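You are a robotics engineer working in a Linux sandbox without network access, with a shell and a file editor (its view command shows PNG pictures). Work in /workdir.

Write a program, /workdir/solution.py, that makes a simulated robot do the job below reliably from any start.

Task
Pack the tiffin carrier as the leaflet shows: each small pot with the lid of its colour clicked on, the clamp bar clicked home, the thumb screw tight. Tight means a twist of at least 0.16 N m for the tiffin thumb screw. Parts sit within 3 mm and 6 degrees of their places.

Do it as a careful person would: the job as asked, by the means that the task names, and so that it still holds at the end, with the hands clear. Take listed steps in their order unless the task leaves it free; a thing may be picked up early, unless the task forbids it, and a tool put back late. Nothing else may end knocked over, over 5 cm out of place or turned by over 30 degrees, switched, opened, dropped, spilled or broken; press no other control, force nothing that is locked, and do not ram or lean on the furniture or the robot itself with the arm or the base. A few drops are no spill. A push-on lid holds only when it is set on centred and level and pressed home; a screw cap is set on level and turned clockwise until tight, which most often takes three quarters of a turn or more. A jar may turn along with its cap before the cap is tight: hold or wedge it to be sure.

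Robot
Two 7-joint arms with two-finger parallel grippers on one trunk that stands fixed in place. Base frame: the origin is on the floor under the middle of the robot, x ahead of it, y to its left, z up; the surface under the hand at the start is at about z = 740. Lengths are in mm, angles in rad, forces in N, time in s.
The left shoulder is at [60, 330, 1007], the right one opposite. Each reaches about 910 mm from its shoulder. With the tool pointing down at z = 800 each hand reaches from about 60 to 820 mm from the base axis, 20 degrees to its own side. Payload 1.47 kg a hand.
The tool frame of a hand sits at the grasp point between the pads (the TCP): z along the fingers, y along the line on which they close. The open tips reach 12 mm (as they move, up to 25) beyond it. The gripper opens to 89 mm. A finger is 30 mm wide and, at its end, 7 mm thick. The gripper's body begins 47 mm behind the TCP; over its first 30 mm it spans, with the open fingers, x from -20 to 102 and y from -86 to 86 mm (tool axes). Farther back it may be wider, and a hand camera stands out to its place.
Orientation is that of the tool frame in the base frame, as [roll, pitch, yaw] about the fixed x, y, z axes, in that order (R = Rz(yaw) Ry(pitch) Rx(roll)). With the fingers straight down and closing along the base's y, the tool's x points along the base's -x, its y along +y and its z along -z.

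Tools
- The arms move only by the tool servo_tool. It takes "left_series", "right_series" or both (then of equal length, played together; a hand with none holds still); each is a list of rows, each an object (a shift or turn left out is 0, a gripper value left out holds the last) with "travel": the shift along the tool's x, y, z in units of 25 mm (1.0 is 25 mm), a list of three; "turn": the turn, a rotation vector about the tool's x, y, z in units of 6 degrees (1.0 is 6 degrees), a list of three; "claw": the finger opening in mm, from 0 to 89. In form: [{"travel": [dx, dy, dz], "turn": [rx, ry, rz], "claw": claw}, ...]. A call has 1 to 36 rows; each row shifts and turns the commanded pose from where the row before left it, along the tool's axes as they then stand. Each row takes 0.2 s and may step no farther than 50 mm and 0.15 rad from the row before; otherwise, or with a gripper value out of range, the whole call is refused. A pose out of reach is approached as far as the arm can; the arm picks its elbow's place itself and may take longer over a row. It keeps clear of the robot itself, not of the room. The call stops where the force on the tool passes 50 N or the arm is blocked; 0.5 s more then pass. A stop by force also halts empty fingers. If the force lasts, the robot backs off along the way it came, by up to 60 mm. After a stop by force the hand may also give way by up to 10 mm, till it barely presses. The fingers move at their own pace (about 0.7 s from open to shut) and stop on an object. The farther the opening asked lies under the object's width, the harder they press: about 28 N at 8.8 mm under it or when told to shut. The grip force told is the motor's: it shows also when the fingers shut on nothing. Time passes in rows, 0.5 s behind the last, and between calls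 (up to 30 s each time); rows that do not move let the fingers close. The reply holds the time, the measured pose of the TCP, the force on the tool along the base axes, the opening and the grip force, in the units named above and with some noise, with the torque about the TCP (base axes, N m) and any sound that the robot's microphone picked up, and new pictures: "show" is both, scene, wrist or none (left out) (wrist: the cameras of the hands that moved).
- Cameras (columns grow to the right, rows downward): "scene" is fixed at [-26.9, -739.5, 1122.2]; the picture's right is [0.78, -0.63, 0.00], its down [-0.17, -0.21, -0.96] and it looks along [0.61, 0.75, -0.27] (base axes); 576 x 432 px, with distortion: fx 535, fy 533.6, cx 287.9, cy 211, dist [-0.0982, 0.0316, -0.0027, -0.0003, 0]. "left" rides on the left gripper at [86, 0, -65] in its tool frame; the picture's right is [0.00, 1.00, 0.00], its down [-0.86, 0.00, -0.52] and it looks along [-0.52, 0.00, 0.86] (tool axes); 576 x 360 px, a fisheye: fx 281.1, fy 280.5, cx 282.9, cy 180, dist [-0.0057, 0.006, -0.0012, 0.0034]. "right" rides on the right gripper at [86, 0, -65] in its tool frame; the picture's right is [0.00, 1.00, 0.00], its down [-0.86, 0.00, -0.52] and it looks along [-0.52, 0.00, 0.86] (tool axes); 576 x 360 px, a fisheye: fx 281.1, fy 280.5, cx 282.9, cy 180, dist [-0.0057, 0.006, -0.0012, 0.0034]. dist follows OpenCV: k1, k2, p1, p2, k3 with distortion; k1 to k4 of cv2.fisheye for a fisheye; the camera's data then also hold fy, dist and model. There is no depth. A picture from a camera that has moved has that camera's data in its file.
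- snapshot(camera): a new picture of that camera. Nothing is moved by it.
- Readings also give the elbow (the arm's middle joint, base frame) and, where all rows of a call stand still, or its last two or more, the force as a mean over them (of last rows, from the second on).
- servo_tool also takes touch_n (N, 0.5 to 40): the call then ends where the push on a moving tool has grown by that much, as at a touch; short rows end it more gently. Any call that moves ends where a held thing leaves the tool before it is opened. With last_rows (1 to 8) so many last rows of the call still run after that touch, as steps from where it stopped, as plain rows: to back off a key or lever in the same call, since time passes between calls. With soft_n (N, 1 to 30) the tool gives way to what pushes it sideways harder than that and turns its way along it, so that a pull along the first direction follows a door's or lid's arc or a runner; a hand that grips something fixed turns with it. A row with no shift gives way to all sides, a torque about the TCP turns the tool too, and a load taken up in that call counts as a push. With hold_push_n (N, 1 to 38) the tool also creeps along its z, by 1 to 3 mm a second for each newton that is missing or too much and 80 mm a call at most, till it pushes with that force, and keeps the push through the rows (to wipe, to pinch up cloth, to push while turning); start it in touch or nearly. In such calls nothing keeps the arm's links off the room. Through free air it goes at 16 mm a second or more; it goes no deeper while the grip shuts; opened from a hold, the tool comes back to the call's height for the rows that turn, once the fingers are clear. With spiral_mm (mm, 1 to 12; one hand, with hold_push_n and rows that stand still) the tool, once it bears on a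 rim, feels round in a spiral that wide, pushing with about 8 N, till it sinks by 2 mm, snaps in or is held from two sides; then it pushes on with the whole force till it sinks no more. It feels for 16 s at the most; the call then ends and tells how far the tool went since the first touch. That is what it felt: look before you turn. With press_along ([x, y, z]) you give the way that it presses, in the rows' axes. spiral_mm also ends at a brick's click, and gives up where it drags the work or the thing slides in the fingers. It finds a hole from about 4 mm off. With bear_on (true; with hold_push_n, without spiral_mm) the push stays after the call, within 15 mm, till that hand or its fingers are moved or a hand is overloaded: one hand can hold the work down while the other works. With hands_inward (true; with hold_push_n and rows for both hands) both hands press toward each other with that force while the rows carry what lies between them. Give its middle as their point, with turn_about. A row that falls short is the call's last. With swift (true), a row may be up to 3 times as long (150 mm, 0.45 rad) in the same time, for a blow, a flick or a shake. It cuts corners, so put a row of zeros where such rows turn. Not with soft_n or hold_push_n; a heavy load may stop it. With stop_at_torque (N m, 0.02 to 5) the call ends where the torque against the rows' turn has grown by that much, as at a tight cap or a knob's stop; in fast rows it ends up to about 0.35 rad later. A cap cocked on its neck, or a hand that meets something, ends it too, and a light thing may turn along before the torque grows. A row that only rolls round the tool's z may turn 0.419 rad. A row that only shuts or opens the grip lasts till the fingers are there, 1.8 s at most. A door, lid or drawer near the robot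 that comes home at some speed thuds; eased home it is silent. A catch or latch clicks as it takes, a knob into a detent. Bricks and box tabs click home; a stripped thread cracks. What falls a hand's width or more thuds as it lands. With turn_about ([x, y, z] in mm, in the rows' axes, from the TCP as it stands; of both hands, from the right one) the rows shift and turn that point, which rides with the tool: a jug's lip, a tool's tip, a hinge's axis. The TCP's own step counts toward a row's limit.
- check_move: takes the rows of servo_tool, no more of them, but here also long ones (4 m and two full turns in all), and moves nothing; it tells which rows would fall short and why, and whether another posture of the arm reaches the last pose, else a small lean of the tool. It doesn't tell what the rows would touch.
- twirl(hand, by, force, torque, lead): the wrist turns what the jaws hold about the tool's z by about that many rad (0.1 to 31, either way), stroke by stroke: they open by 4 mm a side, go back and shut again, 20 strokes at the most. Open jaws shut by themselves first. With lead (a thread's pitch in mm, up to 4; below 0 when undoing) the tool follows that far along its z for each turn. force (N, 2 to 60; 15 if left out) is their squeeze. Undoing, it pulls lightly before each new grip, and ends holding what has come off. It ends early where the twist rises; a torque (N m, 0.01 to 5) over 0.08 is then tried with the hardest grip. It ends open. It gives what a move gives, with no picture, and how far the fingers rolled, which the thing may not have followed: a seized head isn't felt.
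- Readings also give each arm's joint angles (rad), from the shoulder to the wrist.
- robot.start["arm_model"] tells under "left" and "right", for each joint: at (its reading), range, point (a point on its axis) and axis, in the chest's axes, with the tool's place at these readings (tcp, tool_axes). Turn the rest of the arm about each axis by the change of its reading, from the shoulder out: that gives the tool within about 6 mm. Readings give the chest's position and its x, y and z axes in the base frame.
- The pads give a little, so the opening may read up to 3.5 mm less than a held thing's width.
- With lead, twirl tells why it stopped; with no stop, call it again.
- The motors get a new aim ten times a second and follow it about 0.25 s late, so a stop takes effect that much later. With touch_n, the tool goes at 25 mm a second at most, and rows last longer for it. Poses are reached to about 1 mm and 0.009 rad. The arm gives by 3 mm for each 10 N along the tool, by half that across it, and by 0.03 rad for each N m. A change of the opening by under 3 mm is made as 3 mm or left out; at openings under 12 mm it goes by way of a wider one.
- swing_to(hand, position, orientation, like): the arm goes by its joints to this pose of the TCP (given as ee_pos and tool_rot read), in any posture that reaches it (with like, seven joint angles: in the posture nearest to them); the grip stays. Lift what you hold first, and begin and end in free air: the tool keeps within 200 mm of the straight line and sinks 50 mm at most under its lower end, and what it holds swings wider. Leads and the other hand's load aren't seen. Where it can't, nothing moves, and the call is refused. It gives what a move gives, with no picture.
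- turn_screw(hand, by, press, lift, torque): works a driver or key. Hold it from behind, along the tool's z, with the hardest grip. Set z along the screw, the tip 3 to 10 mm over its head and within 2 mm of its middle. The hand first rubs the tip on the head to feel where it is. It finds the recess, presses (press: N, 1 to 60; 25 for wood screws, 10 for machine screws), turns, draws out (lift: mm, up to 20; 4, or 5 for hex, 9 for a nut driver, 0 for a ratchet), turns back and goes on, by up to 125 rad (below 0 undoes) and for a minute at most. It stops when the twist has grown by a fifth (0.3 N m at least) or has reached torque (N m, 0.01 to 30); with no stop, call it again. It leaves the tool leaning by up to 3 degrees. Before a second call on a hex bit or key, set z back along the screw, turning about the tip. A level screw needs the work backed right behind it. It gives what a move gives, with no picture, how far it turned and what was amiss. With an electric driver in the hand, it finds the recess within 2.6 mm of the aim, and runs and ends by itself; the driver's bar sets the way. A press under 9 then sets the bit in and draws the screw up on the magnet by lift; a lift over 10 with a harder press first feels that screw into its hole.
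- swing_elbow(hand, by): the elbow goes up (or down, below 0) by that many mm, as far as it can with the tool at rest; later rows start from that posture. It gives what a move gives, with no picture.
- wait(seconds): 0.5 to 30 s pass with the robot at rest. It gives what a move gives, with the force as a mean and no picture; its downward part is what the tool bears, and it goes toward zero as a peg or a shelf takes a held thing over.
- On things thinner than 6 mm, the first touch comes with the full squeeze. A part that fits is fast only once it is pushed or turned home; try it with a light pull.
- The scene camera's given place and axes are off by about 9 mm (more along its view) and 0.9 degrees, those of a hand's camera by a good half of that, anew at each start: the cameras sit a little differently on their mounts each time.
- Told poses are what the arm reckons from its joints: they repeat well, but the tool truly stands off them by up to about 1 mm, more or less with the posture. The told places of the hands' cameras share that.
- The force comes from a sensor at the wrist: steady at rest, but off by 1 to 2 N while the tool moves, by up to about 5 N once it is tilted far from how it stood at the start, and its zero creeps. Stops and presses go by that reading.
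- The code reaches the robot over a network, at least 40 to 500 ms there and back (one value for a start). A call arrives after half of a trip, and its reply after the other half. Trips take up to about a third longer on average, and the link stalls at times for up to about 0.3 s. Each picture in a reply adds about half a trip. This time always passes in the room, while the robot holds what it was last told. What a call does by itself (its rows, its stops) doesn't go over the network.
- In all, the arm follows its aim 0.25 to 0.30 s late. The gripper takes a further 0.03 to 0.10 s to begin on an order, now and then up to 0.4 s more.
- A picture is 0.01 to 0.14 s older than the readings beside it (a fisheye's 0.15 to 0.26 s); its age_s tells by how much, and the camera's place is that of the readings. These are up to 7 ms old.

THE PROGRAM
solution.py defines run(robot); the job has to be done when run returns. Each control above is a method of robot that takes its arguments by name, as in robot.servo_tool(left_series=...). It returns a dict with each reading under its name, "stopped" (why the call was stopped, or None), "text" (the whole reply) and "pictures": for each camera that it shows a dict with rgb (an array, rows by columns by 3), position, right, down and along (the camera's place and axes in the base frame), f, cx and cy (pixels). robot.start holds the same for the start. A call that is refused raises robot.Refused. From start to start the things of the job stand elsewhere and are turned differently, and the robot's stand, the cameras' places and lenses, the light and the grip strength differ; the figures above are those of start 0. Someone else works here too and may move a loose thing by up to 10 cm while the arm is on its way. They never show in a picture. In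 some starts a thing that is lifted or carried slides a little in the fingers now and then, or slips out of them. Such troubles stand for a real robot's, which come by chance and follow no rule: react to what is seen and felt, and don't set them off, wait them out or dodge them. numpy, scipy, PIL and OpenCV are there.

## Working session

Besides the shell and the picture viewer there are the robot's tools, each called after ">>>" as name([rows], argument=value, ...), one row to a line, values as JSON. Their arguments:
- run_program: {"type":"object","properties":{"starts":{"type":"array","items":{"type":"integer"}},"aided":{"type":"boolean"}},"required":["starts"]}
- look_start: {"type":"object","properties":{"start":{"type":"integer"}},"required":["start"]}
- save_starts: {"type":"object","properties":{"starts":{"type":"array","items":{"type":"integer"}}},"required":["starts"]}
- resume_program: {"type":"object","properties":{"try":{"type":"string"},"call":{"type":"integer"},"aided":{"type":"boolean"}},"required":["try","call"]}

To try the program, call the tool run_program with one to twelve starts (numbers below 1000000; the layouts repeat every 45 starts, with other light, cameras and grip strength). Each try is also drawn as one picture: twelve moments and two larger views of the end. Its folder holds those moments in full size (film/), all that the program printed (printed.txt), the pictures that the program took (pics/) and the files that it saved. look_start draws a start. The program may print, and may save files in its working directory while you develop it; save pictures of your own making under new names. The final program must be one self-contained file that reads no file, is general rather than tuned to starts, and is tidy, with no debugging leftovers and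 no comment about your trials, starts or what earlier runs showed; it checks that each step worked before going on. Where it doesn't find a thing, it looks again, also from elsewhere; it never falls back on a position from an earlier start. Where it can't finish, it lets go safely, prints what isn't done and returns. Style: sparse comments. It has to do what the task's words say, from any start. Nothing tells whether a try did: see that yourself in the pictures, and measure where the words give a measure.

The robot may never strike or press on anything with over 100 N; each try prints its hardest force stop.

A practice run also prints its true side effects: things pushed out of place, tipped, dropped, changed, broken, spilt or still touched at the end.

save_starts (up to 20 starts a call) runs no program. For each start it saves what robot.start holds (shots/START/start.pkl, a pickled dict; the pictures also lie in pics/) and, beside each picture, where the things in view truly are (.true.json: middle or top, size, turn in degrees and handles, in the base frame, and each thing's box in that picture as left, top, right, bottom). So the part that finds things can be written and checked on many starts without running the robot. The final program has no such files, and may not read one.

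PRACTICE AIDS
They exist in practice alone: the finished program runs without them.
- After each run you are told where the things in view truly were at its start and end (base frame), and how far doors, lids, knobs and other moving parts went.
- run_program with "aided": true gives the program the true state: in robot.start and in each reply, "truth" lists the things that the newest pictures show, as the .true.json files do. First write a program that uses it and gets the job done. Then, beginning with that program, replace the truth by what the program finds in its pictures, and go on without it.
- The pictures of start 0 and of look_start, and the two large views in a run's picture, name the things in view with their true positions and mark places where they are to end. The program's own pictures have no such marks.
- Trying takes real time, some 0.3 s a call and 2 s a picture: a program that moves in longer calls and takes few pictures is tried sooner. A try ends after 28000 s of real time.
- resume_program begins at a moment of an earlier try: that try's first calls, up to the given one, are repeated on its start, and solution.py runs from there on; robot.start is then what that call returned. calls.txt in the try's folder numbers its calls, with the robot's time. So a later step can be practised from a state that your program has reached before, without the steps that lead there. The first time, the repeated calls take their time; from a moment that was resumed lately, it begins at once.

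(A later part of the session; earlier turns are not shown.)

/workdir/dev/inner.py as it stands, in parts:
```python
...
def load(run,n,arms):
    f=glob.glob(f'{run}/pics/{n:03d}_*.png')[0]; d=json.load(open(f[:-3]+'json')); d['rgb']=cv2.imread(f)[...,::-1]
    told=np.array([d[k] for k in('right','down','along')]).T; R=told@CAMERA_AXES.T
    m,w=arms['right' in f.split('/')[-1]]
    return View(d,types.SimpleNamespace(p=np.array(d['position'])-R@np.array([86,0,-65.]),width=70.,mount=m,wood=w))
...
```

```bash
cd /workdir && cat src/g_things.py src/b_dims.py; sed -n 320,358p src/m_job.py
```

```text
# ---------------------------------------------------------------- things

YAWS = rad(np.arange(0, 360, 10))
Grasp = namedtuple('Grasp', 'p R opening width direct cost', defaults=(True, 0.0))


class Thing:
    """A loose part. Its origin is the middle of its underside; depth is how far the finger tips go below its top."""
    free, loose, gripped, slid = 'xy', 'xyzab', 'xy', 'xyzb'
    offset, round, lying = 0.0, True, False

    def __init__(self, name, colour=None):
        self.name, self.colour = name, colour
        self.p, self.R, self.leeway = None, np.eye(3), 2.0

    def take(self, fit):
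        self.p, self.R = fit.p, fit.R

    def blocks(self):
        """Upright cylinders (x, y, top, radius) that hold it."""
        return [(*self.p[:2], self.p[2] + self.height + self.radius * norm(self.R[:2, 2]), self.radius)]

    def hull(self):
        return np.vstack([arc(self.radius + 2, z, 'step', spacing=self.radius / 4)[0] for z in (-1, self.height + 1)])

    def rests(self):
        """The ways it can be set down, each with the height of its origin and a cost."""
        return [(0.0, np.eye(3), 0.0)]

    def cue(self, views, points):
        return colour_map(views, points, self.colour, self.radius - 2, (2, self.height - 2))

    def share(self, views, colour, points):
        return average(views, [view.painted(colour) for view in views], points.reshape(1, -1, 3))[0]

    def likeness(self, views, fit):
        inside = fit.p + arc(0.75 * self.radius, self.height / 2, 'step')[0] @ fit.R.T
        return min(1.0, 3 * self.share(views, self.colour, inside))

    def fit(self, views, p, R=None, free=None, reaches=(8, 4, 2.5, 2)):
        return Fit(views, self.shape, p, R, free or self.free, reaches)

    def guesses(self, views, p, inside):
        """Fits for each way it may rest there: on the board, on the table, or tipped over the board's edge."""
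        fits = [self.fit(views, at(p, BOARD))] if inside > -12 else []
        if inside < 20 - self.radius:
            fits.append(self.fit(views, at(p, TABLE)))
        if -self.radius - 10 < inside < 5:
            fits.append(self.fit(views, at(p, BOARD - 4), free=self.loose).doubted())
        return fits

    def grasp(self, point, R, offset, depth, direct=True, cost=0.0, width=None):
        width = width or self.width
        return Grasp(point - R @ [offset, 0, tip_depth(width) - depth], R, max(width + 12, 20), width, direct, cost)

    def grasps(self):
        top, tilt = self.p + self.R[:, 2] * self.height, align(UP, self.R[:, 2])
        for yaw in YAWS:
            yield self.grasp(top, tilt @ down(yaw), self.offset, self.depth)
            for lean in rad([-30, -15, 15, 30]):
                R = tilt @ down(yaw) @ turn([0, lean, 0])
                yield self.grasp(top, R, -7 * np.sign(lean), self.depth - 2, False, 8 * abs(lean))


class Pot(Thing):
    radius, height, shape = 17.0, 24.0, staticmethod(pot_shape)
    width, squeeze, opening, depth = 34.0, 29.0, 39.0, 9.5
    lying = property(lambda self: self.R[2, 2] < 0.5)

    def blocks(self):
        return [(*(self.p + self.R[:, 2] * 12 + UP * 17), 21)] if self.lying else super().blocks()

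    def rests(self):
        """Upright; on its edge, so that it settles upright; or on its side."""
        tilts = [(0, 0)] + [(way * tilt, cost) for way in (-1, 1) for tilt, cost in ((15, 6), (30, 12), (90, 45))]
        return [(self.radius * abs(np.sin(rad(tilt))), turn([0, rad(tilt), 0]), cost) for tilt, cost in tilts]

    def mouth(self, views, fit):
        """From 1 where the ends look as the fit has them to -1 where they look swapped: only the bottom is plain."""
        disc = ground(np.zeros(3), 10).reshape(-1, 3)
        disc, votes = disc[norm(disc, axis=1) < 10.1], []
        slopes = disc + UP
        for view in views:
            for way in (-1, 1):
                middle = fit.p + fit.R[:, 2] * (12.9 + 12 * way)
                light, weight = view.read(view.colour[..., 0], (middle + disc @ fit.R.T)[None])
                pattern = np.std(light[0] - slopes @ np.linalg.lstsq(slopes, light[0], rcond=None)[0])
                facing_eye = way * unit(view.eye - middle) @ fit.R[:, 2]
                votes.append((way * np.clip(pattern / (light.mean() + 5) / 0.025 - 2, -1, 1),
                              weight.min() * max(facing_eye - 0.4, 0)))
        votes, weights = np.array(votes).T
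        return votes @ weights / (weights.sum() + 0.1)

    def likeness(self, views, fit):
        return super().likeness(views, fit) * (0.7 + 0.25 * self.mouth(views, fit) if fit.R[2, 2] < 0.5 else 1)

    def guesses(self, views, p, inside):
        fits = super().guesses(views, p, inside)
        for floor in [z for z, may in ((BOARD, inside > -8), (TABLE, inside < 0)) if may]:
            for yaw in YAWS[::3]:
                R = spin(yaw) @ turn([0, np.pi / 2, 0])
                fits.append(self.fit(views, at(p, floor + self.radius) - R[:, 2] * 12, R, 'xyc'))
        return fits

    def grasps(self):
        """A hand can stand a lying pot up only if its camera is on the side of the mouth, so that it ends on top."""
        if not self.lying:
            yield from super().grasps()
            return
        axis = self.R[:, 2]
        for way, lean, cost in ((-1, -30, 0), (-1, -15, 1), (-1, 0, 2), (1, 0, 20)):
            R = down(bearing(way * axis)) @ turn([0, rad(lean), 0])
            yield self.grasp(self.p + axis * 15, R, 0, 5.5 + lean / 20, False, cost)


class Cap(Thing):
    radius, height, shape = 20.0, 11.6, staticmethod(cap_shape)
    width, squeeze, opening, depth = 39.5, 33.0, 44.0, 9.0


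class Laddoo(Thing):
    radius, height, shape, loose, slid = 17.0, 32.0, staticmethod(laddoo_shape), 'xyz', 'xyz'
    width, squeeze, opening, depth = 32.3, 30.6, 36.0, 19.5

    def cue(self, views, points):
        return colour_map(views, points, self.colour, 14, (15,))


class Lid(Thing):
    radius, height, shape, slid = 59.0, 26.0, staticmethod(lid_shape), 'xzb'
    width, squeeze, opening, depth = 24.0, 0.0, 35.0, 13.5
    ring = arc(58.6, 7.2, 'step')

    def blocks(self):
        return [(*self.p[:2], self.p[2] + 12 + 59 * norm(self.R[:2, 2]), 59), (*self.p[:2], self.p[2] + 26, 12)]

    def cue(self, views, points):
        return edge_maps(views, points, [self.ring])[0]

    def likeness(self, views, fit):
        rings = np.array([fit.p + arc(r, z, 'step', spacing=r / 3)[0][:16] @ fit.R.T for r, z in ((6, 25), (45, 9))])
        knob, plate = average(views, [view.colour[..., 0] for view in views], rings)
        return float(np.clip(2.5 * (1 - knob / (plate + 1)), 0, 1))


class Frame(Thing):
    radius, height, free, shape = 60.0, FRAME_HEIGHT, 'xyc', staticmethod(frame_shape())
    ring = arc(58, BASE_HEIGHT, 'step')

    def cue(self, views, points):
        return edge_maps(views, points, [self.ring])[0]


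class Tin(Thing):
    radius, height, free, shape, gripped, slid = 59.0, TIN_HEIGHT, 'xyc', staticmethod(tin_shape), 'zabc', 'zab'
    width, squeeze, opening, round = 5.7, 0.0, 16.0, False
    ring = arc(TIN_RADIUS, TIN_HEIGHT, 'ridge')

    def __init__(self, name, filled, colour=None):
        super().__init__(name, colour)
        self.depth = TIN_HEIGHT - filled - 2

    def blocks(self):
        return super().blocks() + [(*(self.p + self.R @ [end * 63, 0, 41]), 14) for end in (-1, 1)]

    def hull(self):
        return np.vstack([super().hull(), [(x, y, z) for x in (-73, 73) for y in (-13, 13) for z in (25, 40)]])

    def cue(self, views, points):
        level, raised = (edge_maps(views, points + UP * z, [self.ring])[0] for z in (0, 6))
        return np.maximum(level, 0.8 * raised)

    def fit(self, views, p, R=None, free=None, reaches=(8, 4, 2.5, 2)):
        if R is not None:
            return super().fit(views, p, R, free, reaches)
        rim = Fit(views, tin_rim, p, None, free or 'xy', reaches)
        turns = np.array([(rim.R @ spin(yaw)).T for yaw in rad(np.arange(0, 180, 0.75))])
        lugs = np.array([(end * x, y, LUG_TOP) for end in (-1, 1) for x in range(63, 71) for y in (-10.8, 10.8)])
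        best = ridges(views, rim.p + lugs @ turns, 4 * turns[:, 1:2]).argmax()
        return super().fit(views, rim.p, turns[best].T, (free or 'xy') + 'c', (2.5, 2))

    def likeness(self, views, fit):
        inside = fit.p + ground(UP * 36, 24) @ fit.R.T
        red, yellow = (self.share(views, colour, inside) for colour in ('red', 'yellow'))
        if self.colour:
            return float(np.clip(3 * yellow if self.colour == 'yellow' else 3 * red - yellow, 0, 1))
        ways = np.array([fit.R @ heading(rad(angle)) for angle in (45, 135, 225, 315)])
        walls = fit.p + fit.R[:, 2] * 17 + ways[:, None] * np.arange(6, 45)[:, None]
        divided = np.clip(np.median(ridges(views, walls, 3.5 * np.roll(ways, 1, 0)[:, None])) / 0.06 - 0.3, 0, 1)
        return float(np.clip(1 - 3 * max(red, yellow), 0, 1) * (divided if 'divided' in self.name else 1 - divided))

    def grasps(self):
        """By the wall, about midway between the lugs."""
        for side in (-90, 90):
            for off in (0, -15, 15, -45, 45):
                angle = rad(side + off)
                rim = self.p + self.R @ at(TIN_WALL * heading(angle), TIN_HEIGHT)
                for way in (-1, 1):
                    R = self.R @ down(angle + way * np.pi / 2)
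                    yield self.grasp(rim, R, 0, self.depth, abs(off) < 20, abs(off) / 5)


class Bar(Thing):
    radius, height, free, shape, gripped, slid = 69.0, 16.0, 'xyc', staticmethod(bar_shape), 'xyc', 'xyzbc'
    width, squeeze, opening, depth, round = 21.9, 0.0, 34.0, 13.0, False
    yaws = rad(np.arange(0, 180, 7.5))

    def blocks(self):
        return [(*(self.p + self.R @ [x, 0, 16]), 15) for x in np.linspace(-58, 58, 7)]

    def hull(self):
        return np.array([(x, y, z) for x in (-70, 0, 70) for y in (-14, 14) for z in (0, 16)], float)

    def cue(self, views, points):
        return edge_maps(views, points + UP * 6, bar_shape(UP * 300), self.yaws).max(0)

    def likeness(self, views, fit):
        return 1.0

    def guesses(self, views, p, inside):
        maps = edge_maps(views, ground(p + UP * 6, 80), bar_shape(UP * 300), self.yaws)
        R = spin(self.yaws[maps[:, 40, 40].argmax()])
        fits = [self.fit(views, at(p, z), R, reaches=(5, 3, 2)) for z in (BOARD + 10, BOARD, TABLE)]
        best = surest(fits)
        return fits + [self.fit(views, best.p, best.R, 'xyzabc', (4, 2.5, 2)).doubted()]

    def grasps(self):
        for yaw in (0, np.pi):
            for lean in rad([0, -20, 20]):
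                R = self.R @ down(yaw) @ turn([0, lean, 0])
                yield self.grasp(self.p + self.R[:, 2] * 16, R, 0, self.depth - 15 * abs(lean), not lean, 8 * abs(lean))


class Screw(Thing):
    """Its origin is the middle of its head, and its z points away from the shank."""
    radius, height, free, shape, slid = 16.0, 15.0, 'xyc', staticmethod(screw_shape), 'xy'
    width, squeeze, holder, lying = 29.7, 0.0, None, True

    def blocks(self):
        return [(*(self.p - self.R[:, 2] * s + UP * r), r) for s, r in ((0, 16), (18, 6), (27, 6))]

    def hull(self):
        return np.vstack([arc(r, z, 'step')[0] for r, z in ((17, 8), (17, -8), (6, -32))])

    def rests(self):
        return [(14.8, turn([0, pitch, 0]), 0.0) for pitch in (-np.pi / 2, np.pi / 2)]

    def cue(self, views, points):
        return colour_map(views, points, self.colour, 11, (8, 18))

    def likeness(self, views, fit):
        return min(1.0, 1.5 * self.share(views, self.colour, fit.p - fit.R[:, 2] * np.arange(0, 29, 2)[:, None]))

    def guesses(self, views, p, inside):
        """Lying level, leaning on its tip, on its head or in its holder."""
        layers, fits = [view.painted(self.colour) for view in views], []
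        for floor in [z for z, may in ((BOARD, inside > -12), (TABLE, inside < 10)) if may]:
            for height, slope in ((14.8, 0), (16.4, 0.445)):
                head = at(p, floor + height)
                ways = np.array([unit(heading(angle) + UP * slope) for angle in rad(np.arange(0, 360, 6))])
                shank = average(views, layers, head - ways[:, None] * np.arange(12, 30, 1.5)[:, None])
                fits += [self.fit(views, head, align(UP, ways[best])) for best in peaks(shank, ways, 0.7, 2, 0.05)]
            fits.append(self.fit(views, at(p, floor + 7), DOWN, 'xy'))
        if norm((p - self.holder)[:2]) < 25:
            fits.append(self.fit(views, at(p, BOARD + 29), None, 'xy'))
        if inside > 30:
            return fits
        best = max(fits, key=lambda fit: fit.score * self.likeness(views, fit))
        loose = self.fit(views, best.p, best.R, 'xyzabc', (6, 3, 2)).doubted()
        return fits + [loose] if norm(loose.p - best.p) < 8 else fits

    def grasps(self):
        """By the head with the camera on the head's side, so that a level hand sets it upright; else by the shank."""
        axis = self.R[:, 2]
        if axis[2] > 0.9:
            for yaw in YAWS:
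                yield self.grasp(self.p, down(yaw), 0, 5)
        elif axis[2] < -0.9:
            for yaw in YAWS:
                yield self.grasp(self.p - 24 * axis, down(yaw) @ turn([0, rad(-35), 0]), -2, 4, False, 0, 8)
        else:
            for way in (-1, 1):
                for lean in rad([0, -25, -12, 15, 30]):
                    R = down(bearing(way * axis)) @ turn([0, lean, 0])
                    direct = way < 0 and rad(60) < np.arccos(axis[2]) + lean < rad(97)
                    yield self.grasp(self.p, R, 7 * way, 6, direct, 8 * abs(lean))
                yield self.grasp(self.p - 22 * axis, down(bearing(way * axis)), -9 * way, 5, False, 3, 8)


BOARD, TABLE, OVERHEAD, CRUISE = 752.0, 740.0, 988.0, 1010.0
TIN_RADIUS, TIN_WALL, TIN_HEIGHT, TIN_PITCH, TIN_FLOOR, LUG_TOP = 57.3, 56.2, 45.0, 40.0, 5.0, 38.3
BASE_HEIGHT, FRAME_HEIGHT = 6.3, 209.0
COMPARTMENT, CAP_SEAT, BAR_SEAT = 33.0, 16.0, 197.0
SCREW_ON_BAR, SCREW_LOOSE, SCREW_TIGHT = 43.5, 34.5, 27.0
# In the frame's axes: the board's middle and half size. In the board's: the screw's holder and the bar's rests.
BOARD_MIDDLE, BOARD_HALF = np.array([0.0, -50.0, 0.0]), np.array([430.0, 165.0])
FIXTURES = [(385, -60, 22, 15), (305, 85, 12, 22), (385, 85, 12, 22)]

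        choices = product(peaks(merit - merit.min() + 1, spots, 25, 8, 1), thing.rests(), YAWS[::3])
        return max((offer(*choice) for choice in choices), key=lambda offer: offer[0])[1:]

    def set_aside(self):
        """Sets what the hand holds on a free spot of the board, so that it can be taken afresh."""
        hold, arm, barred = self.hold, self.arm, []
        while len(barred) < 4:
            p, R = self.free_pose(barred)
            hand, axes = hold.hand(p, R)
            self.carry(p, R)
            if norm((arm.p - hand)[:2]) < 50:
                arm.move(hand + UP * 70, axes)
                self.lower(p, R, [(10, 3), SEAT], 3, 6)
            if norm(arm.p - hand) < 25:
                self.release(hold.width + 12)
                z, R = (BOARD, align(R[:, 2], UP) @ R) if R[2, 2] > 0.5 else (p[2], R)
                hold.thing.p, hold.thing.R = at(hold.thing.p, z), R
                return arm.move(arm.p + UP * 45, step=10)
            barred.append(p)
        raise Trouble(f'the {hold.thing.name} could not be set down')

    def put(self, place, legs, force=2.0, slack=2.5):
        """Brings what the hand holds to its place in the carrier, looking at both before it goes down."""
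        hold, arm = self.hold, self.arm
        for tried, nudge in enumerate(NUDGES):
            self.carry(*place())
            view = arm.look()
            hold.measure(view)
            if hold.slipping or not self.scene.follow_carrier([hold.mask(view)]):
                break
            (p, R), arm.snapped = place(), False
            if self.lower(p + R @ nudge, R, legs, force, slack + tried / 8):
                return
        self.set_aside()
        views = self.look_round()
        self.scene.follow_carrier(views)
        self.scene.measure_frame(views)
        raise Trouble(f'the {hold.thing.name} does not go into its place')
```

```bash
cd /workdir && cat dev/pp.py; ls runs/064_start41/pics | grep png | tail -75 | tr '\n' ' '; python3 - <<'E'
import json,glob
for f in sorted(glob.glob('/workdir/runs/064_start41/pics/*_right.json'))[-72:]:
    d=json.load(open(f)); print(f.split('/')[-1], [round(x) for x in d['position']], [round(x,2) for x in d['along']])
E
```

```text
"""pp.py RUN cols scale n,n,..|a-b : crops of the program's own pictures around the carrier -> dev/a.png"""
import sys,glob,json,cv2,numpy as np
run=glob.glob('runs/'+sys.argv[1]+'*')[0]; cols=int(sys.argv[2]); k=float(sys.argv[3])
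fs=sorted(glob.glob(run+'/pics/*.png')); num=lambda f:int(f.split('/')[-1][:3])
if '-' in sys.argv[4]: a,b=map(int,sys.argv[4].split('-')); fs=[f for f in fs if a<=num(f)<=b]
else: fs=[f for f in fs if num(f) in map(int,sys.argv[4].split(','))]
ims=[]
for f in fs:
    im=cv2.imread(f)[20:300,148:428]; im=np.clip((im/255.)**0.75*255,0,255).astype(np.uint8)
    im=cv2.resize(im,None,fx=k,fy=k,interpolation=cv2.INTER_CUBIC); cv2.putText(im,f.split('/')[-1][:5],(4,16),0,0.55,(0,255,255),2); ims.append(im)
while len(ims)%cols: ims.append(ims[0]*0)
cv2.imwrite('dev/a.png',np.vstack([np.hstack(ims[i:i+cols]) for i in range(0,len(ims),cols)])); print([num(f) for f in fs])
314_right.png 332_right.png 335_right.png 343_right.png 346_right.png 348_right.png 350_right.png 358_right.png 365_right.png 368_right.png 370_right.png 372_right.png 380_right.png 387_right.png 390_right.png 392_right.png 396_right.png 398_right.png 400_right.png 407_right.png 420_right.png 422_right.png 424_right.png 426_right.png 428_right.png 437_right.png 439_right.png 441_right.png 443_right.png 453_right.png 455_right.png 457_right.png 467_right.png 469_right.png 471_right.png 479_right.png 481_right.png 483_right.png 490_right.png 492_right.png 494_right.png 501_right.png 503_right.png 505_right.png 514_right.png 516_right.png 518_right.png 521_right.png 523_right.png 525_right.png 532_right.png 534_right.png 536_right.png 546_right.png 548_right.png 550_right.png 557_right.png 562_right.png 567_right.png 574_right.png 579_right.png 586_right.png 616_right.png 621_right.png 626_right.png 632_right.png 638_right.png 643_right.png 648_right.png 655_right.png 680_right.png 716_right.png 754_right.png 790_right.png 829_right.png 343_right.json [496, -9, 1058] [-0.52, -0.0, -0.86]
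346_right.json [489, -447, 1074] [-0.51, 0.09, -0.86]
348_right.json [489, -447, 948] [-0.51, 0.09, -0.86]
350_right.json [490, -447, 890] [-0.51, 0.09, -0.86]
358_right.json [448, 44, 1089] [0.01, -0.52, -0.85]
365_right.json [496, -8, 1058] [-0.52, -0.01, -0.85]
368_right.json [401, -117, 1073] [-0.49, 0.18, -0.86]
370_right.json [402, -117, 948] [-0.49, 0.17, -0.85]
372_right.json [402, -116, 891] [-0.49, 0.17, -0.85]
380_right.json [450, 109, 1089] [-0.01, -0.52, -0.85]
387_right.json [496, -8, 1059] [-0.52, -0.0, -0.86]
390_right.json [496, -8, 1059] [-0.52, -0.0, -0.86]
392_right.json [496, -8, 1059] [-0.52, -0.0, -0.86]
396_right.json [618, -118, 1073] [-0.34, -0.4, -0.85]
398_right.json [618, -118, 949] [-0.33, -0.4, -0.86]
400_right.json [618, -118, 892] [-0.33, -0.4, -0.86]
407_right.json [536, -9, 1090] [-0.52, -0.0, -0.85]
420_right.json [473, 32, 1074] [-0.26, -0.45, -0.86]
422_right.json [496, -8, 1075] [-0.52, -0.0, -0.86]
424_right.json [485, -440, 1074] [0.0, 0.52, -0.86]
426_right.json [486, -440, 950] [-0.0, 0.51, -0.86]
428_right.json [485, -440, 893] [-0.0, 0.51, -0.86]
437_right.json [485, -441, 1074] [-0.0, 0.52, -0.86]
439_right.json [518, -440, 1073] [0.0, 0.52, -0.86]
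441_right.json [517, -430, 965] [0.04, 0.41, -0.91]
443_right.json [517, -431, 908] [0.04, 0.41, -0.91]
453_right.json [519, -266, 1074] [0.0, -0.52, -0.85]
455_right.json [517, -256, 943] [0.03, -0.62, -0.78]
457_right.json [517, -256, 886] [0.03, -0.62, -0.78]
467_right.json [520, -264, 1074] [-0.0, -0.52, -0.85]
469_right.json [517, -256, 943] [0.04, -0.62, -0.78]
471_right.json [516, -256, 886] [0.04, -0.62, -0.78]
479_right.json [520, -436, 1074] [-0.0, 0.52, -0.85]
481_right.json [517, -430, 964] [0.04, 0.41, -0.91]
483_right.json [517, -431, 908] [0.04, 0.41, -0.91]
490_right.json [520, -272, 1075] [-0.0, -0.52, -0.85]
492_right.json [518, -257, 943] [0.04, -0.62, -0.78]
494_right.json [517, -256, 886] [0.04, -0.62, -0.78]
501_right.json [520, -437, 1074] [-0.0, 0.52, -0.86]
503_right.json [516, -394, 990] [0.05, 0.07, -1.0]
505_right.json [516, -393, 933] [0.05, 0.07, -1.0]
514_right.json [525, -260, 1074] [-0.02, -0.52, -0.86]
516_right.json [524, -238, 912] [-0.01, -0.85, -0.53]
518_right.json [526, -238, 854] [-0.01, -0.85, -0.52]
521_right.json [526, -271, 1074] [-0.02, -0.52, -0.86]
523_right.json [524, -300, 976] [-0.0, -0.19, -0.98]
525_right.json [523, -300, 920] [0.0, -0.19, -0.98]
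532_right.json [519, -445, 1075] [0.02, 0.51, -0.86]
534_right.json [518, -463, 917] [0.04, 0.78, -0.63]
536_right.json [517, -463, 859] [0.04, 0.78, -0.63]
546_right.json [518, -440, 1074] [0.03, 0.52, -0.86]
548_right.json [517, -440, 947] [0.04, 0.52, -0.85]
550_right.json [518, -439, 890] [0.04, 0.52, -0.85]
557_right.json [449, 77, 1079] [-0.0, -0.52, -0.86]
562_right.json [449, 78, 1087] [-0.0, -0.52, -0.86]
567_right.json [448, 79, 1087] [0.0, -0.52, -0.86]
574_right.json [449, 79, 1087] [-0.0, -0.52, -0.86]
579_right.json [452, 80, 1088] [-0.01, -0.52, -0.86]
586_right.json [497, -8, 1099] [-0.52, -0.01, -0.85]
616_right.json [452, 78, 1085] [-0.01, -0.51, -0.86]
621_right.json [452, 77, 1090] [-0.01, -0.49, -0.87]
626_right.json [452, 76, 1090] [-0.02, -0.49, -0.87]
632_right.json [450, 76, 1091] [-0.01, -0.49, -0.87]
638_right.json [451, 77, 1090] [-0.01, -0.49, -0.87]
643_right.json [452, 76, 1091] [-0.01, -0.49, -0.87]
648_right.json [451, 76, 1091] [-0.01, -0.49, -0.87]
655_right.json [496, -9, 1100] [-0.51, 0.0, -0.86]
680_right.json [496, -10, 1099] [-0.52, 0.01, -0.86]
716_right.json [496, -9, 1099] [-0.51, -0.0, -0.86]
754_right.json [496, -10, 1099] [-0.52, 0.0, -0.86]
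790_right.json [496, -9, 1099] [-0.52, 0.0, -0.86]
829_right.json [496, -8, 1099] [-0.52, -0.0, -0.85]
```

```bash
cd /workdir && cat > dev/pf.py <<'E'
"""pf.py RUN cols scale n,n,.. : whole pictures -> dev/a.png"""
import sys,glob,cv2,numpy as np
run=glob.glob('runs/'+sys.argv[1]+'*')[0]; cols=int(sys.argv[2]); k=float(sys.argv[3])
fs=sorted(glob.glob(run+'/pics/*.png')); num=lambda f:int(f.split('/')[-1].split('_')[0])
fs=[f for f in fs if num(f) in map(int,sys.argv[4].split(','))]
ims=[]
for f in fs:
    im=cv2.imread(f)[:360]; im=np.clip((im/255.)**0.8*255,0,255).astype(np.uint8)
    im=cv2.resize(im,None,fx=k,fy=k,interpolation=cv2.INTER_CUBIC); cv2.putText(im,f.split('/')[-1][:5],(4,16),0,0.55,(0,255,255),2); ims.append(im)
while len(ims)%cols: ims.append(ims[0]*0)
cv2.imwrite('dev/a.png',np.vstack([np.hstack(ims[i:i+cols]) for i in range(0,len(ims),cols)]))
E
python3 dev/pf.py 064_start41 3 0.95 424,426,428,437,439,441,443,457,536,546,550,557
```

```text
(no output)
```

View /workdir/dev/a.png

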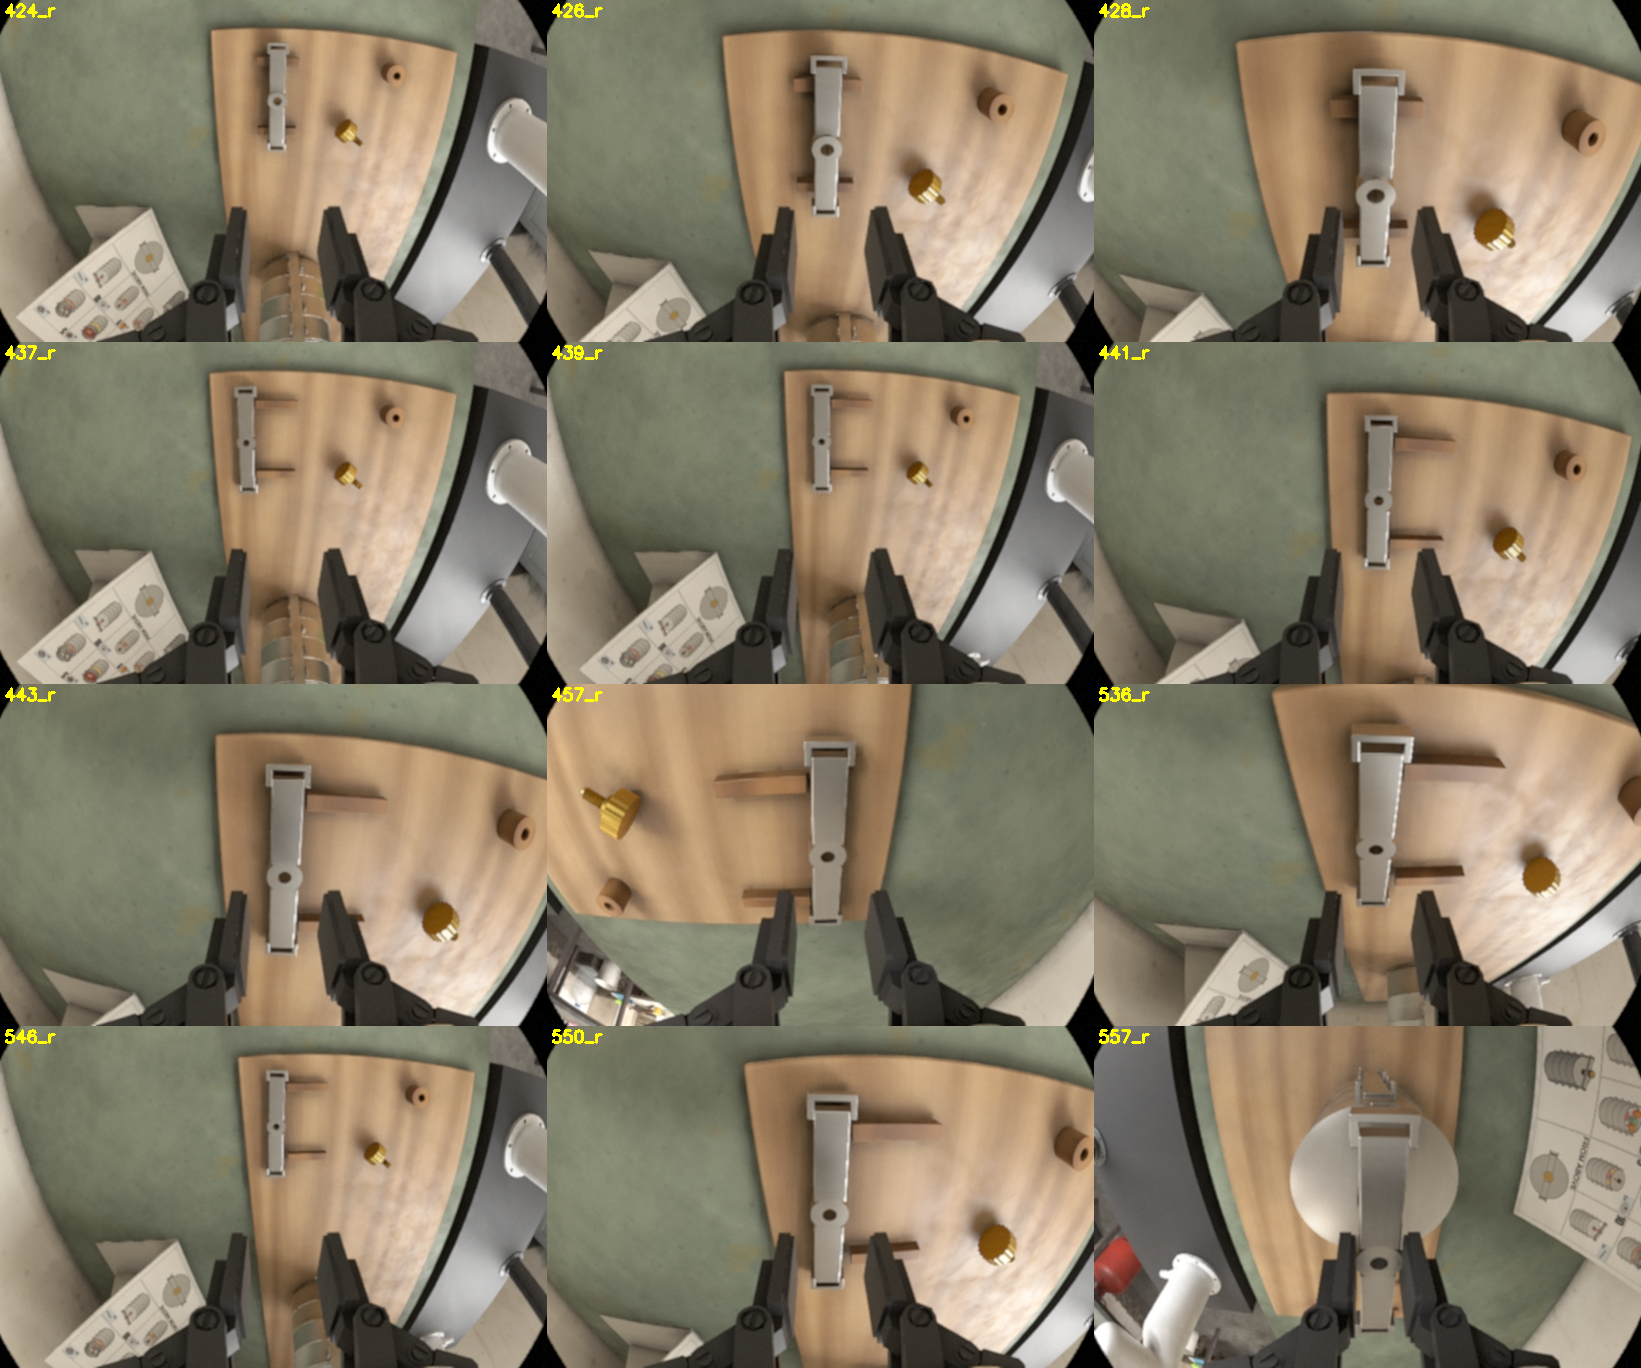

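```bash
cd /workdir && cat src/e_shapes.py src/h_scene.py; grep -l "held thing left" runs/*/printed.txt | wc -l; grep -h "held thing left" runs/*/printed.txt | wc -l; ls runs | wc -l
```

```text
def tin_rim(eye):
    return [arc(TIN_RADIUS, TIN_HEIGHT, 'ridge')]


def tin_lugs(eye):
    curves = []
    for end in (-1, 1):
        slope = -end * unit(eye - [end * 65, 0, LUG_TOP])[[0, 2]]
        start = 60.5 + (TIN_HEIGHT - LUG_TOP + 1) * max(0, slope[0] / abs(slope[1]))
        if start < 67:
            curves += [line([end * start, y, LUG_TOP], [end * 71, y, LUG_TOP], 'ridge', 0.7) for y in (-10.8, 10.8)]
    return curves


def tin_shape(eye):
    return tin_rim(eye) + tin_lugs(eye)


def dividers():
    return [line(UP * 17, at(50 * heading(angle), 17), 'ridge', 1.2) for angle in rad([45, 135, 225, 315])]


def frame_shape(level=0.0):
    """The frame's outline above this height; the uprights stand on its x axis."""
    def shape(eye):
        curves = [] if level else [arc(58, BASE_HEIGHT, 'step')]
        for end in (-1, 1):
            corners = np.array([[end * x, y, 0] for x in (61.3, 64.3) for y in (-7.5, 7.5)])
            angles = [wrap(bearing(corner - eye) - bearing(corners.mean(0) - eye)) for corner in corners]
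            for corner in corners[[np.argmin(angles), np.argmax(angles)]]:
                curves.append(line(at(corner, level + 5), at(corner, 198), 'step', 2.5 if not level else 1.5))
            curves.append(line([end * 62.8, -4.5, FRAME_HEIGHT], [end * 62.8, 4.5, FRAME_HEIGHT], 'ridge', 0.7))
        return curves
    return shape


def pot_shape(eye):
    return drum(eye, 16.9, 1.7, 24.1, 'hue') + [arc(16.2, 24, 'ridge', bearing(eye), 1.3, 1.2)]


def pot_rim(eye):
    return [arc(16.2, 24, 'ridge', spacing=1.2)]


def cap_shape(eye):
    return drum(eye, 19.6, 0.8, 11.6, 'hue')


def cap_top(eye):
    return [arc(19.4, 11.6, 'step', spacing=1.5)]


def laddoo_shape(eye):
    middle = np.array([0, 0, 15.3])
    distance = norm(eye - middle)
    points, tangents, kind = arc(16.8 * np.sqrt(1 - (16.8 / distance) ** 2), 16.8 ** 2 / distance, 'hue', spacing=1.5)
    R = align(UP, unit(eye - middle))
    return [(middle + points @ R.T, tangents @ R.T, kind)]


def lid_shape(eye):
    return [arc(58.6, 7.2, 'step')] + drum(eye, 11.2, 10.5, 25.3, 'step')


def bar_shape(eye):
    curves = [arc(5.1, 16, 'step', spacing=1), arc(11, 16, 'step', bearing(eye) + np.pi, 1.2, 1)]
    for end in (-1, 1):
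        curves += [line([end * x, -y, 12], [end * x, y, 12], spacing=1)
                   for x, y in ((68.5, 11.8), (65.4, 8.6), (60.3, 8.6))]
        for side in (-1, 1):
            curves += [line([end * a, side * y, 12], [end * b, side * y, 12], spacing=1.5)
                       for a, b, y in ((12, 57, 8.6), (56, 68.5, 11.8))]
    return curves


def screw_shape(eye):
    """Origin in the middle of the head, z away from the shank."""
    curves = screw_head(eye)
    for points, tangents, kind in drum(eye, 3.9, -30.5, -12, 'hue'):
        through = points + (eye - points) * ((-7 - points[:, 2]) / (eye[2] - points[:, 2] + 1e-6))[:, None]
        seen = (points[:, 2] < -12.5) & ((eye[2] < -7) | (norm(through[:, :2], axis=1) > 16))
        if seen.any():
            curves.append((points[seen], tangents[seen], kind))
    return curves


def screw_head(eye):
    return drum(eye, 14.45, -6.7, 6.7, 'hue')


def board_shape(eye):
    corners = [np.r_[BOARD_HALF * signs, 0] for signs in ((1, 1), (1, -1), (-1, -1), (-1, 1))]
    return [line(a, b, 'hue', 8) for a, b in zip(corners, corners[1:] + corners[:1])]


# ---------------------------------------------------------------- the scene

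MOUNT_SPREAD = np.array([0.01, 0.01, 0.01, 5, 5, 5, 0.01])


def facing(views, p, radius, least=0.3):
    """The views that best show what lies around a place."""
    ring = p + arc(radius, 10, 'step', spacing=radius / 3)[0][None]
    weights = np.array([view.read(view.clear, ring)[1].mean() for view in views])
    return [views[k] for k in np.argsort(-weights)[:8] if weights[k] > least]


def sighting(view, thing, p, R):
    """A fit in one view alone that bears with a camera not yet calibrated."""
    points = ground(at(p, BOARD), thing.radius + 34)
    cue = thing.cue([view], points) * (norm(points - at(p, BOARD), axis=-1) < 30)
    return thing.fit([view], points[np.unravel_index(cue.argmax(), cue.shape)], R, 'xy', (6, 3, 2))


def calibrate(arm, views, things, rough):
    """Adjusts the camera's mount till all its views agree on where the things are."""
    views = [view for view in views if view.arm is arm]
    for first in (rough, False, False):
        seen = []
        for thing in things:
            p, R = thing.p, thing.R
            fits = [sighting(view, thing, p, R) if first else thing.fit([view], p, R, 'xy', (4, 2))
                    for view in facing(views, p, thing.radius)]
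            marks = [mark for fit in fits for mark in fit.marks
                     if fit.score > 0.45 and fit.count > 30 and (first or norm(fit.p - p) < 6)]
            if len(marks) > 1:
                seen.append((thing, marks))
        if not seen:
            return

        def misfit(x):
            arm.mount, errors = x[:7] * MOUNT_SPREAD, []
            for (thing, marks), (dx, dy, yaw, growth) in zip(seen, x[7:].reshape(-1, 4)):
                axes = spin(yaw / 100) @ thing.R * (1 + growth / 100 * (1 - UP))
                errors.append(residuals(marks, axes, thing.p + [dx, dy, 0]))
            return np.concatenate(errors)

        x = np.r_[arm.mount / MOUNT_SPREAD, np.zeros(4 * len(seen))]
        for scale in (4, 1.5) if first else (0.7,):
            x = adjust(misfit, x, scale, np.r_[np.ones(7), np.tile([1e-3, 1e-3, 0.1, 1], len(seen))])
        arm.mount = x[:7] * MOUNT_SPREAD
        for (thing, _), (dx, dy, yaw, _) in zip(seen, x[7:].reshape(-1, 4)):
            thing.p, thing.R = thing.p + [dx, dy, 0], spin(yaw / 100) @ thing.R


@lru_cache
def hand_points(opening):
    """Points on the hand's outline in the tool frame."""
    half, tip = opening / 2, tip_depth(opening)
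    link = np.interp(opening, [0, 26, 45, 89], [56, 63, 72, 87])
    boxes = [(-15, 15, half, half + 7, tip - 40, tip), (-4, 4, half, half + 12, tip - 40, tip - 8),
             (-10, 10, half, half + 32, tip - 52, tip - 38), (-8, 8, 0, link, -68, -42), (-25, 25, 0, 52, -80, -47),
             (-36, 36, 0, 52, -140, -80), (-56, -35, 0, 17, -120, -80), (30, 110, 0, 17, -100, -62),
             (-38, 38, 0, 38, -190, -140), (-45, 45, 0, 45, -290, -220)]
    points = []
    for k, box in enumerate(boxes):
        axes = [np.linspace(a, b, int((b - a) / (8 if k < 2 else 18)) + 2) for a, b in np.reshape(box, (3, 2))]
        points.append(np.stack(np.meshgrid(*axes), -1).reshape(-1, 3))
    return np.vstack(points + [part * [1, -1, 1] for part in points])


class Scene:
    def __init__(self):
        self.frame, self.board = Frame('frame'), None
        self.tins = [Tin('rice tin', 27), Tin('dal tin', 21, 'yellow'), Tin('egg curry tin', 23, 'red'),
                     Tin('divided tin', 19)]
        self.pots = [Pot('pickle pot', 'red'), Pot('chutney pot', 'green')]
        self.caps = [Cap('pickle pot lid', 'red'), Cap('chutney pot lid', 'green')]
        self.laddoos = [Laddoo('first laddoo', 'orange'), Laddoo('second laddoo', 'orange')]
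        self.lid, self.bar, self.screw = Lid('lid'), Bar('clamp bar'), Screw('thumb screw', 'yellow')
        self.loose = self.tins + self.pots + self.caps + self.laddoos + [self.lid, self.bar, self.screw]
        self.packed = []

    @property
    def top(self):
        """The uppermost round part of the carrier."""
        return ([self.frame] + [thing for thing in self.packed if isinstance(thing, (Tin, Lid))])[-1]

    @property
    def level(self):
        return self.top.p[2] + (TIN_HEIGHT if isinstance(self.top, Tin) else 7)

    def pack(self, thing):
        if thing in self.loose:
            self.loose.remove(thing)
            self.packed.append(thing)

    def lose(self, thing):
        if thing in self.loose:
            thing.p = None

    def carries(self, thing):
        """Whether a thing was last in or over the carrier."""
        return thing.p is not None and norm((thing.p - self.frame.p)[:2]) < 60

    def find_frame(self, views):
        points, best = ground([500, 70, BOARD], (320, 500)), (0.5, None)
        for peak in peaks(self.frame.cue(views, points), points, 80, 12, 0.12):
            for yaw in rad([-90, -102, -78]):
                fits = [sighting(view, self.frame, points[peak], spin(yaw)) for view in facing(views, points[peak], 58)]
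                score = sum(fit.score * fit.count for fit in fits) / (sum(fit.count for fit in fits) + 60)
                if score > best[0]:
                    best = score, max(fits, key=lambda fit: fit.score * fit.count)
        if best[1]:
            self.frame.take(best[1])
        return best[1] is not None

    def measure_board(self, views):
        self.board = Fit(views, board_shape, self.frame.p + self.frame.R @ BOARD_MIDDLE, self.frame.R, 'xyc', (8, 4, 2))
        self.screw.holder = self.board.p + self.board.R @ FIXTURES[0][:3]
        wood = self.board.p + ground(np.zeros(3), BOARD_HALF - 20)[::6, ::6] @ self.board.R.T
        for arm in {view.arm for view in views}:
            tints, weights = zip(*(view.read(view.tint, wood) for view in views if view.arm is arm))
            arm.wood = np.median(np.array(tints)[np.array(weights) > 0.3], 0)

    def inside(self, p):
        """How far within the board's edge a place lies."""
        return (BOARD_HALF - np.abs((p - self.board.p) @ self.board.R)[..., :2]).min(-1)

    def inward(self, p, margin):
        """The shift that brings a place this far within the board's edge."""
        local, limit = ((p - self.board.p) @ self.board.R)[:2], BOARD_HALF - margin
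        return self.board.R[:, :2] @ (np.clip(local, -limit, limit) - local)

    def blocks(self, but=(), fixtures=True):
        frame = self.frame
        blocks = [(*frame.p[:2], self.level + 20 * (self.top is self.lid), 60)]
        for end in (-1, 1):
            blocks += [(*(frame.p + frame.R @ [end * 63, 0, FRAME_HEIGHT]), 9),
                       (*at(frame.p + frame.R[:, 0] * end * 63, self.level), 15)]
        if fixtures:
            blocks += [(*(self.board.p + self.board.R @ [x, y, z]), radius) for x, y, z, radius in FIXTURES]
        for thing in self.loose:
            if thing.p is not None and thing not in but:
                blocks += thing.blocks()
        return np.array(blocks)

    def clearance(self, points, blocks):
        """How much room these points have. The wall beyond the tins and the leaflet behind the board count too."""
        out = np.hypot(points[:, :1] - blocks[:, 0], points[:, 1:2] - blocks[:, 1]) - blocks[:, 3]
        x, y, z = ((points - self.board.p) @ self.board.R).T
        things = np.maximum(out, points[:, 2:] - blocks[:, 2] + 3)
        board, table = np.maximum(-self.inside(points), z + 7), z + BOARD - TABLE + 7
        leaflet, wall = BOARD_HALF[1] + 42 + 0.55 * z - y, BOARD_HALF[0] + 155 + x
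        return min(room.min() for room in (things, board, table, leaflet, wall))

    def unpacked(self, view):
        """The view with the stack masked out."""
        levels = np.linspace(BOARD, self.level, 6)
        stack = np.vstack([at(self.frame.p, 0) + arc(60, z, 'step', spacing=15)[0] for z in levels])
        return view.without(stack) if self.packed else view

    def rate(self, thing, views, fits):
        for fit in fits:
            fit.score *= thing.likeness(views, fit)
        return fits

    def candidates(self, thing, views, middle, half, count):
        """Fits of a thing around a place, away from the things already known."""
        points = ground(at(middle, BOARD), np.add(half, thing.radius))
        points[self.inside(points) < 0, 2] = TABLE
        cue, fits = thing.cue(views, points) * (np.abs(points - middle)[..., :2] <= half).all(-1), []
        for x, y, _, radius in self.blocks([thing], False):
            cue[np.hypot(points[..., 0] - x, points[..., 1] - y) < radius + (25 if thing.radius > 50 else 4)] = 0
        for peak in peaks(cue, points, min(1.6 * thing.radius, 80), count, 0.15):
            seen = facing(views, points[peak], thing.radius)
            if seen:
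                fits += self.rate(thing, seen, thing.guesses(seen, points[peak], float(self.inside(points[peak]))))
        return fits

    def search(self, things, views, middle, half, least=0.38, count=6):
        """Looks for things afresh; the surest match of each size is settled first. Gives those not found."""
        missing = list(things)
        for kinds in ((Tin, Lid), (Pot, Cap, Laddoo, Screw), Bar):
            offers = [(fit, thing) for thing in things if isinstance(thing, kinds)
                      for fit in self.candidates(thing, views, middle, half, count)]
            for fit, thing in sorted(offers, key=lambda offer: -offer[0].score):
                taken = any(norm((other.p - fit.p)[:2]) < 0.7 * (other.radius + thing.radius)
                            for other in things if isinstance(other, kinds) and other not in missing)
                if thing in missing and fit.score > least and not taken:
                    thing.take(fit)
                    missing.remove(thing)
        return missing

    def still_there(self, thing, view, wary=True):
        fit = thing.fit([view], thing.p, thing.R)
        return fit.score * (thing.likeness([view], fit) if wary else 1) > 0.38 and norm(fit.p - thing.p) < 6

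    def refine(self, thing, views):
        inside = float(self.inside(thing.p))
        views = sorted(views, key=lambda view: norm(view.eye - thing.p))[:2 if inside > 15 else 4]
        fits = [thing.fit(views, thing.p, thing.R, reaches=reaches) for reaches in ((8, 4, 2.5, 2), (3, 2))]
        if inside < 15 or thing.lying or isinstance(thing, Tin):
            fits += thing.guesses(views, at(thing.p, BOARD if inside > 0 else TABLE), inside)
        thing.take(surest(self.rate(thing, views, fits)))

    def review(self, view, but):
        """Follows up the things that are no longer where they were."""
        for thing in self.loose:
            if thing is not but and thing.p is not None and facing([view], thing.p, thing.radius, 0.65):
                if not self.still_there(thing, view):
                    p, R = thing.p, thing.R
                    self.search([thing], [view], p, 120, 0.55, 3)
                    if norm(thing.p - p) < 15:
                        thing.p, thing.R = p, R

    def find_in_frame(self, thing, views, level, free):
        """Fits of a tin or the lid at about this level: as if it lay flat, and as it may lie."""
        points, offers = ground(at(thing.p, level), 130), []
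        rims = peaks(edge_maps(views, points, [thing.ring])[0], points, 30, 2, 0.3)
        for p in [at(thing.p, level)] + [points[peak] for peak in rims]:
            flat, afresh = (thing.fit(views, p, R, reaches=(6, 3, 2))
                            for R in (align(thing.R[:, 2], UP) @ thing.R, None))
            flat = surest([flat, afresh.doubted()])
            fit = thing.fit(views, flat.p, flat.R, free, (3, 2, 2) if flat.score > 0.4 else (16, 8, 4, 2))
            if fit.score > 0.35 and fit.p[2] > level - 8 and norm((fit.p - self.frame.p)[:2]) < 90:
                offers.append((flat, fit))
        if not offers:
            self.lose(thing)
            raise Trouble(f'the {thing.name} is not seen in the frame')
        return max(offers, key=lambda offer: offer[1].score)

    def follow_carrier(self, views):
        """Measures the carrier's top again; False if it has been moved."""
        top, ring = self.top, [self.top.ring]
        curves, free = (ring + dividers(), 'xyc') if top is self.tins[-1] else (ring, 'xy')
        fit = Fit(views, lambda eye: curves, top.p, top.R, free, (5, 3, 2))
        if fit.count < 45 or fit.score > 0.4 and norm(fit.p - top.p) < 4:
            if fit.count > 80 and top is not self.frame:
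                top.p, top.R = fit.p, fit.R if fit.count > 250 else top.R
            return True
        points = ground(top.p, 170)
        for peak in peaks(edge_maps(views, points, ring)[0], points, 30, 3, 0.25):
            found = Fit(views, lambda eye: ring, points[peak])
            if found.score > max(0.55, fit.score + 0.15):
                shift = found.p - top.p
                self.move_carrier(shift, np.eye(3))
                self.measure_frame(views)
                return norm(shift) < 4
        return True

    def move_carrier(self, shift, R):
        middle = self.frame.p
        for thing in [thing for thing in [self.frame] + self.packed + self.loose if self.carries(thing)]:
            thing.p, thing.R = middle + shift + R @ (thing.p - middle), R @ thing.R

    def measure_frame(self, views, spread=0):
        """Fits the uprights, which may have been turned about the carrier's middle and shifted by the spread."""
        frame, shape = self.frame, frame_shape(self.level - BOARD if self.packed else 0)
        fits = [Fit(views, shape, p, spin(yaw) @ frame.R, 'xyc', (6, 3, 2))
                for p in ground(frame.p, spread)[::4, ::4].reshape(-1, 3) for yaw in rad(np.arange(-88, 92, 4))]
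        moved = [fit.doubted() for fit in fits if angle_between(fit.R, frame.R) > 0.05 or norm(fit.p - frame.p) > 5]
        fits = [fit for fit in fits
                if fit.score > 0.45 and fit.count > 40 and norm((fit.p - self.top.p)[:2]) < 4 + 1.5 * spread]
        if fits:
            fit = surest(fits)
            if fit in moved:
                self.move_carrier(fit.p - frame.p, fit.R @ frame.R.T)
            frame.take(fit)
39
93
186
```

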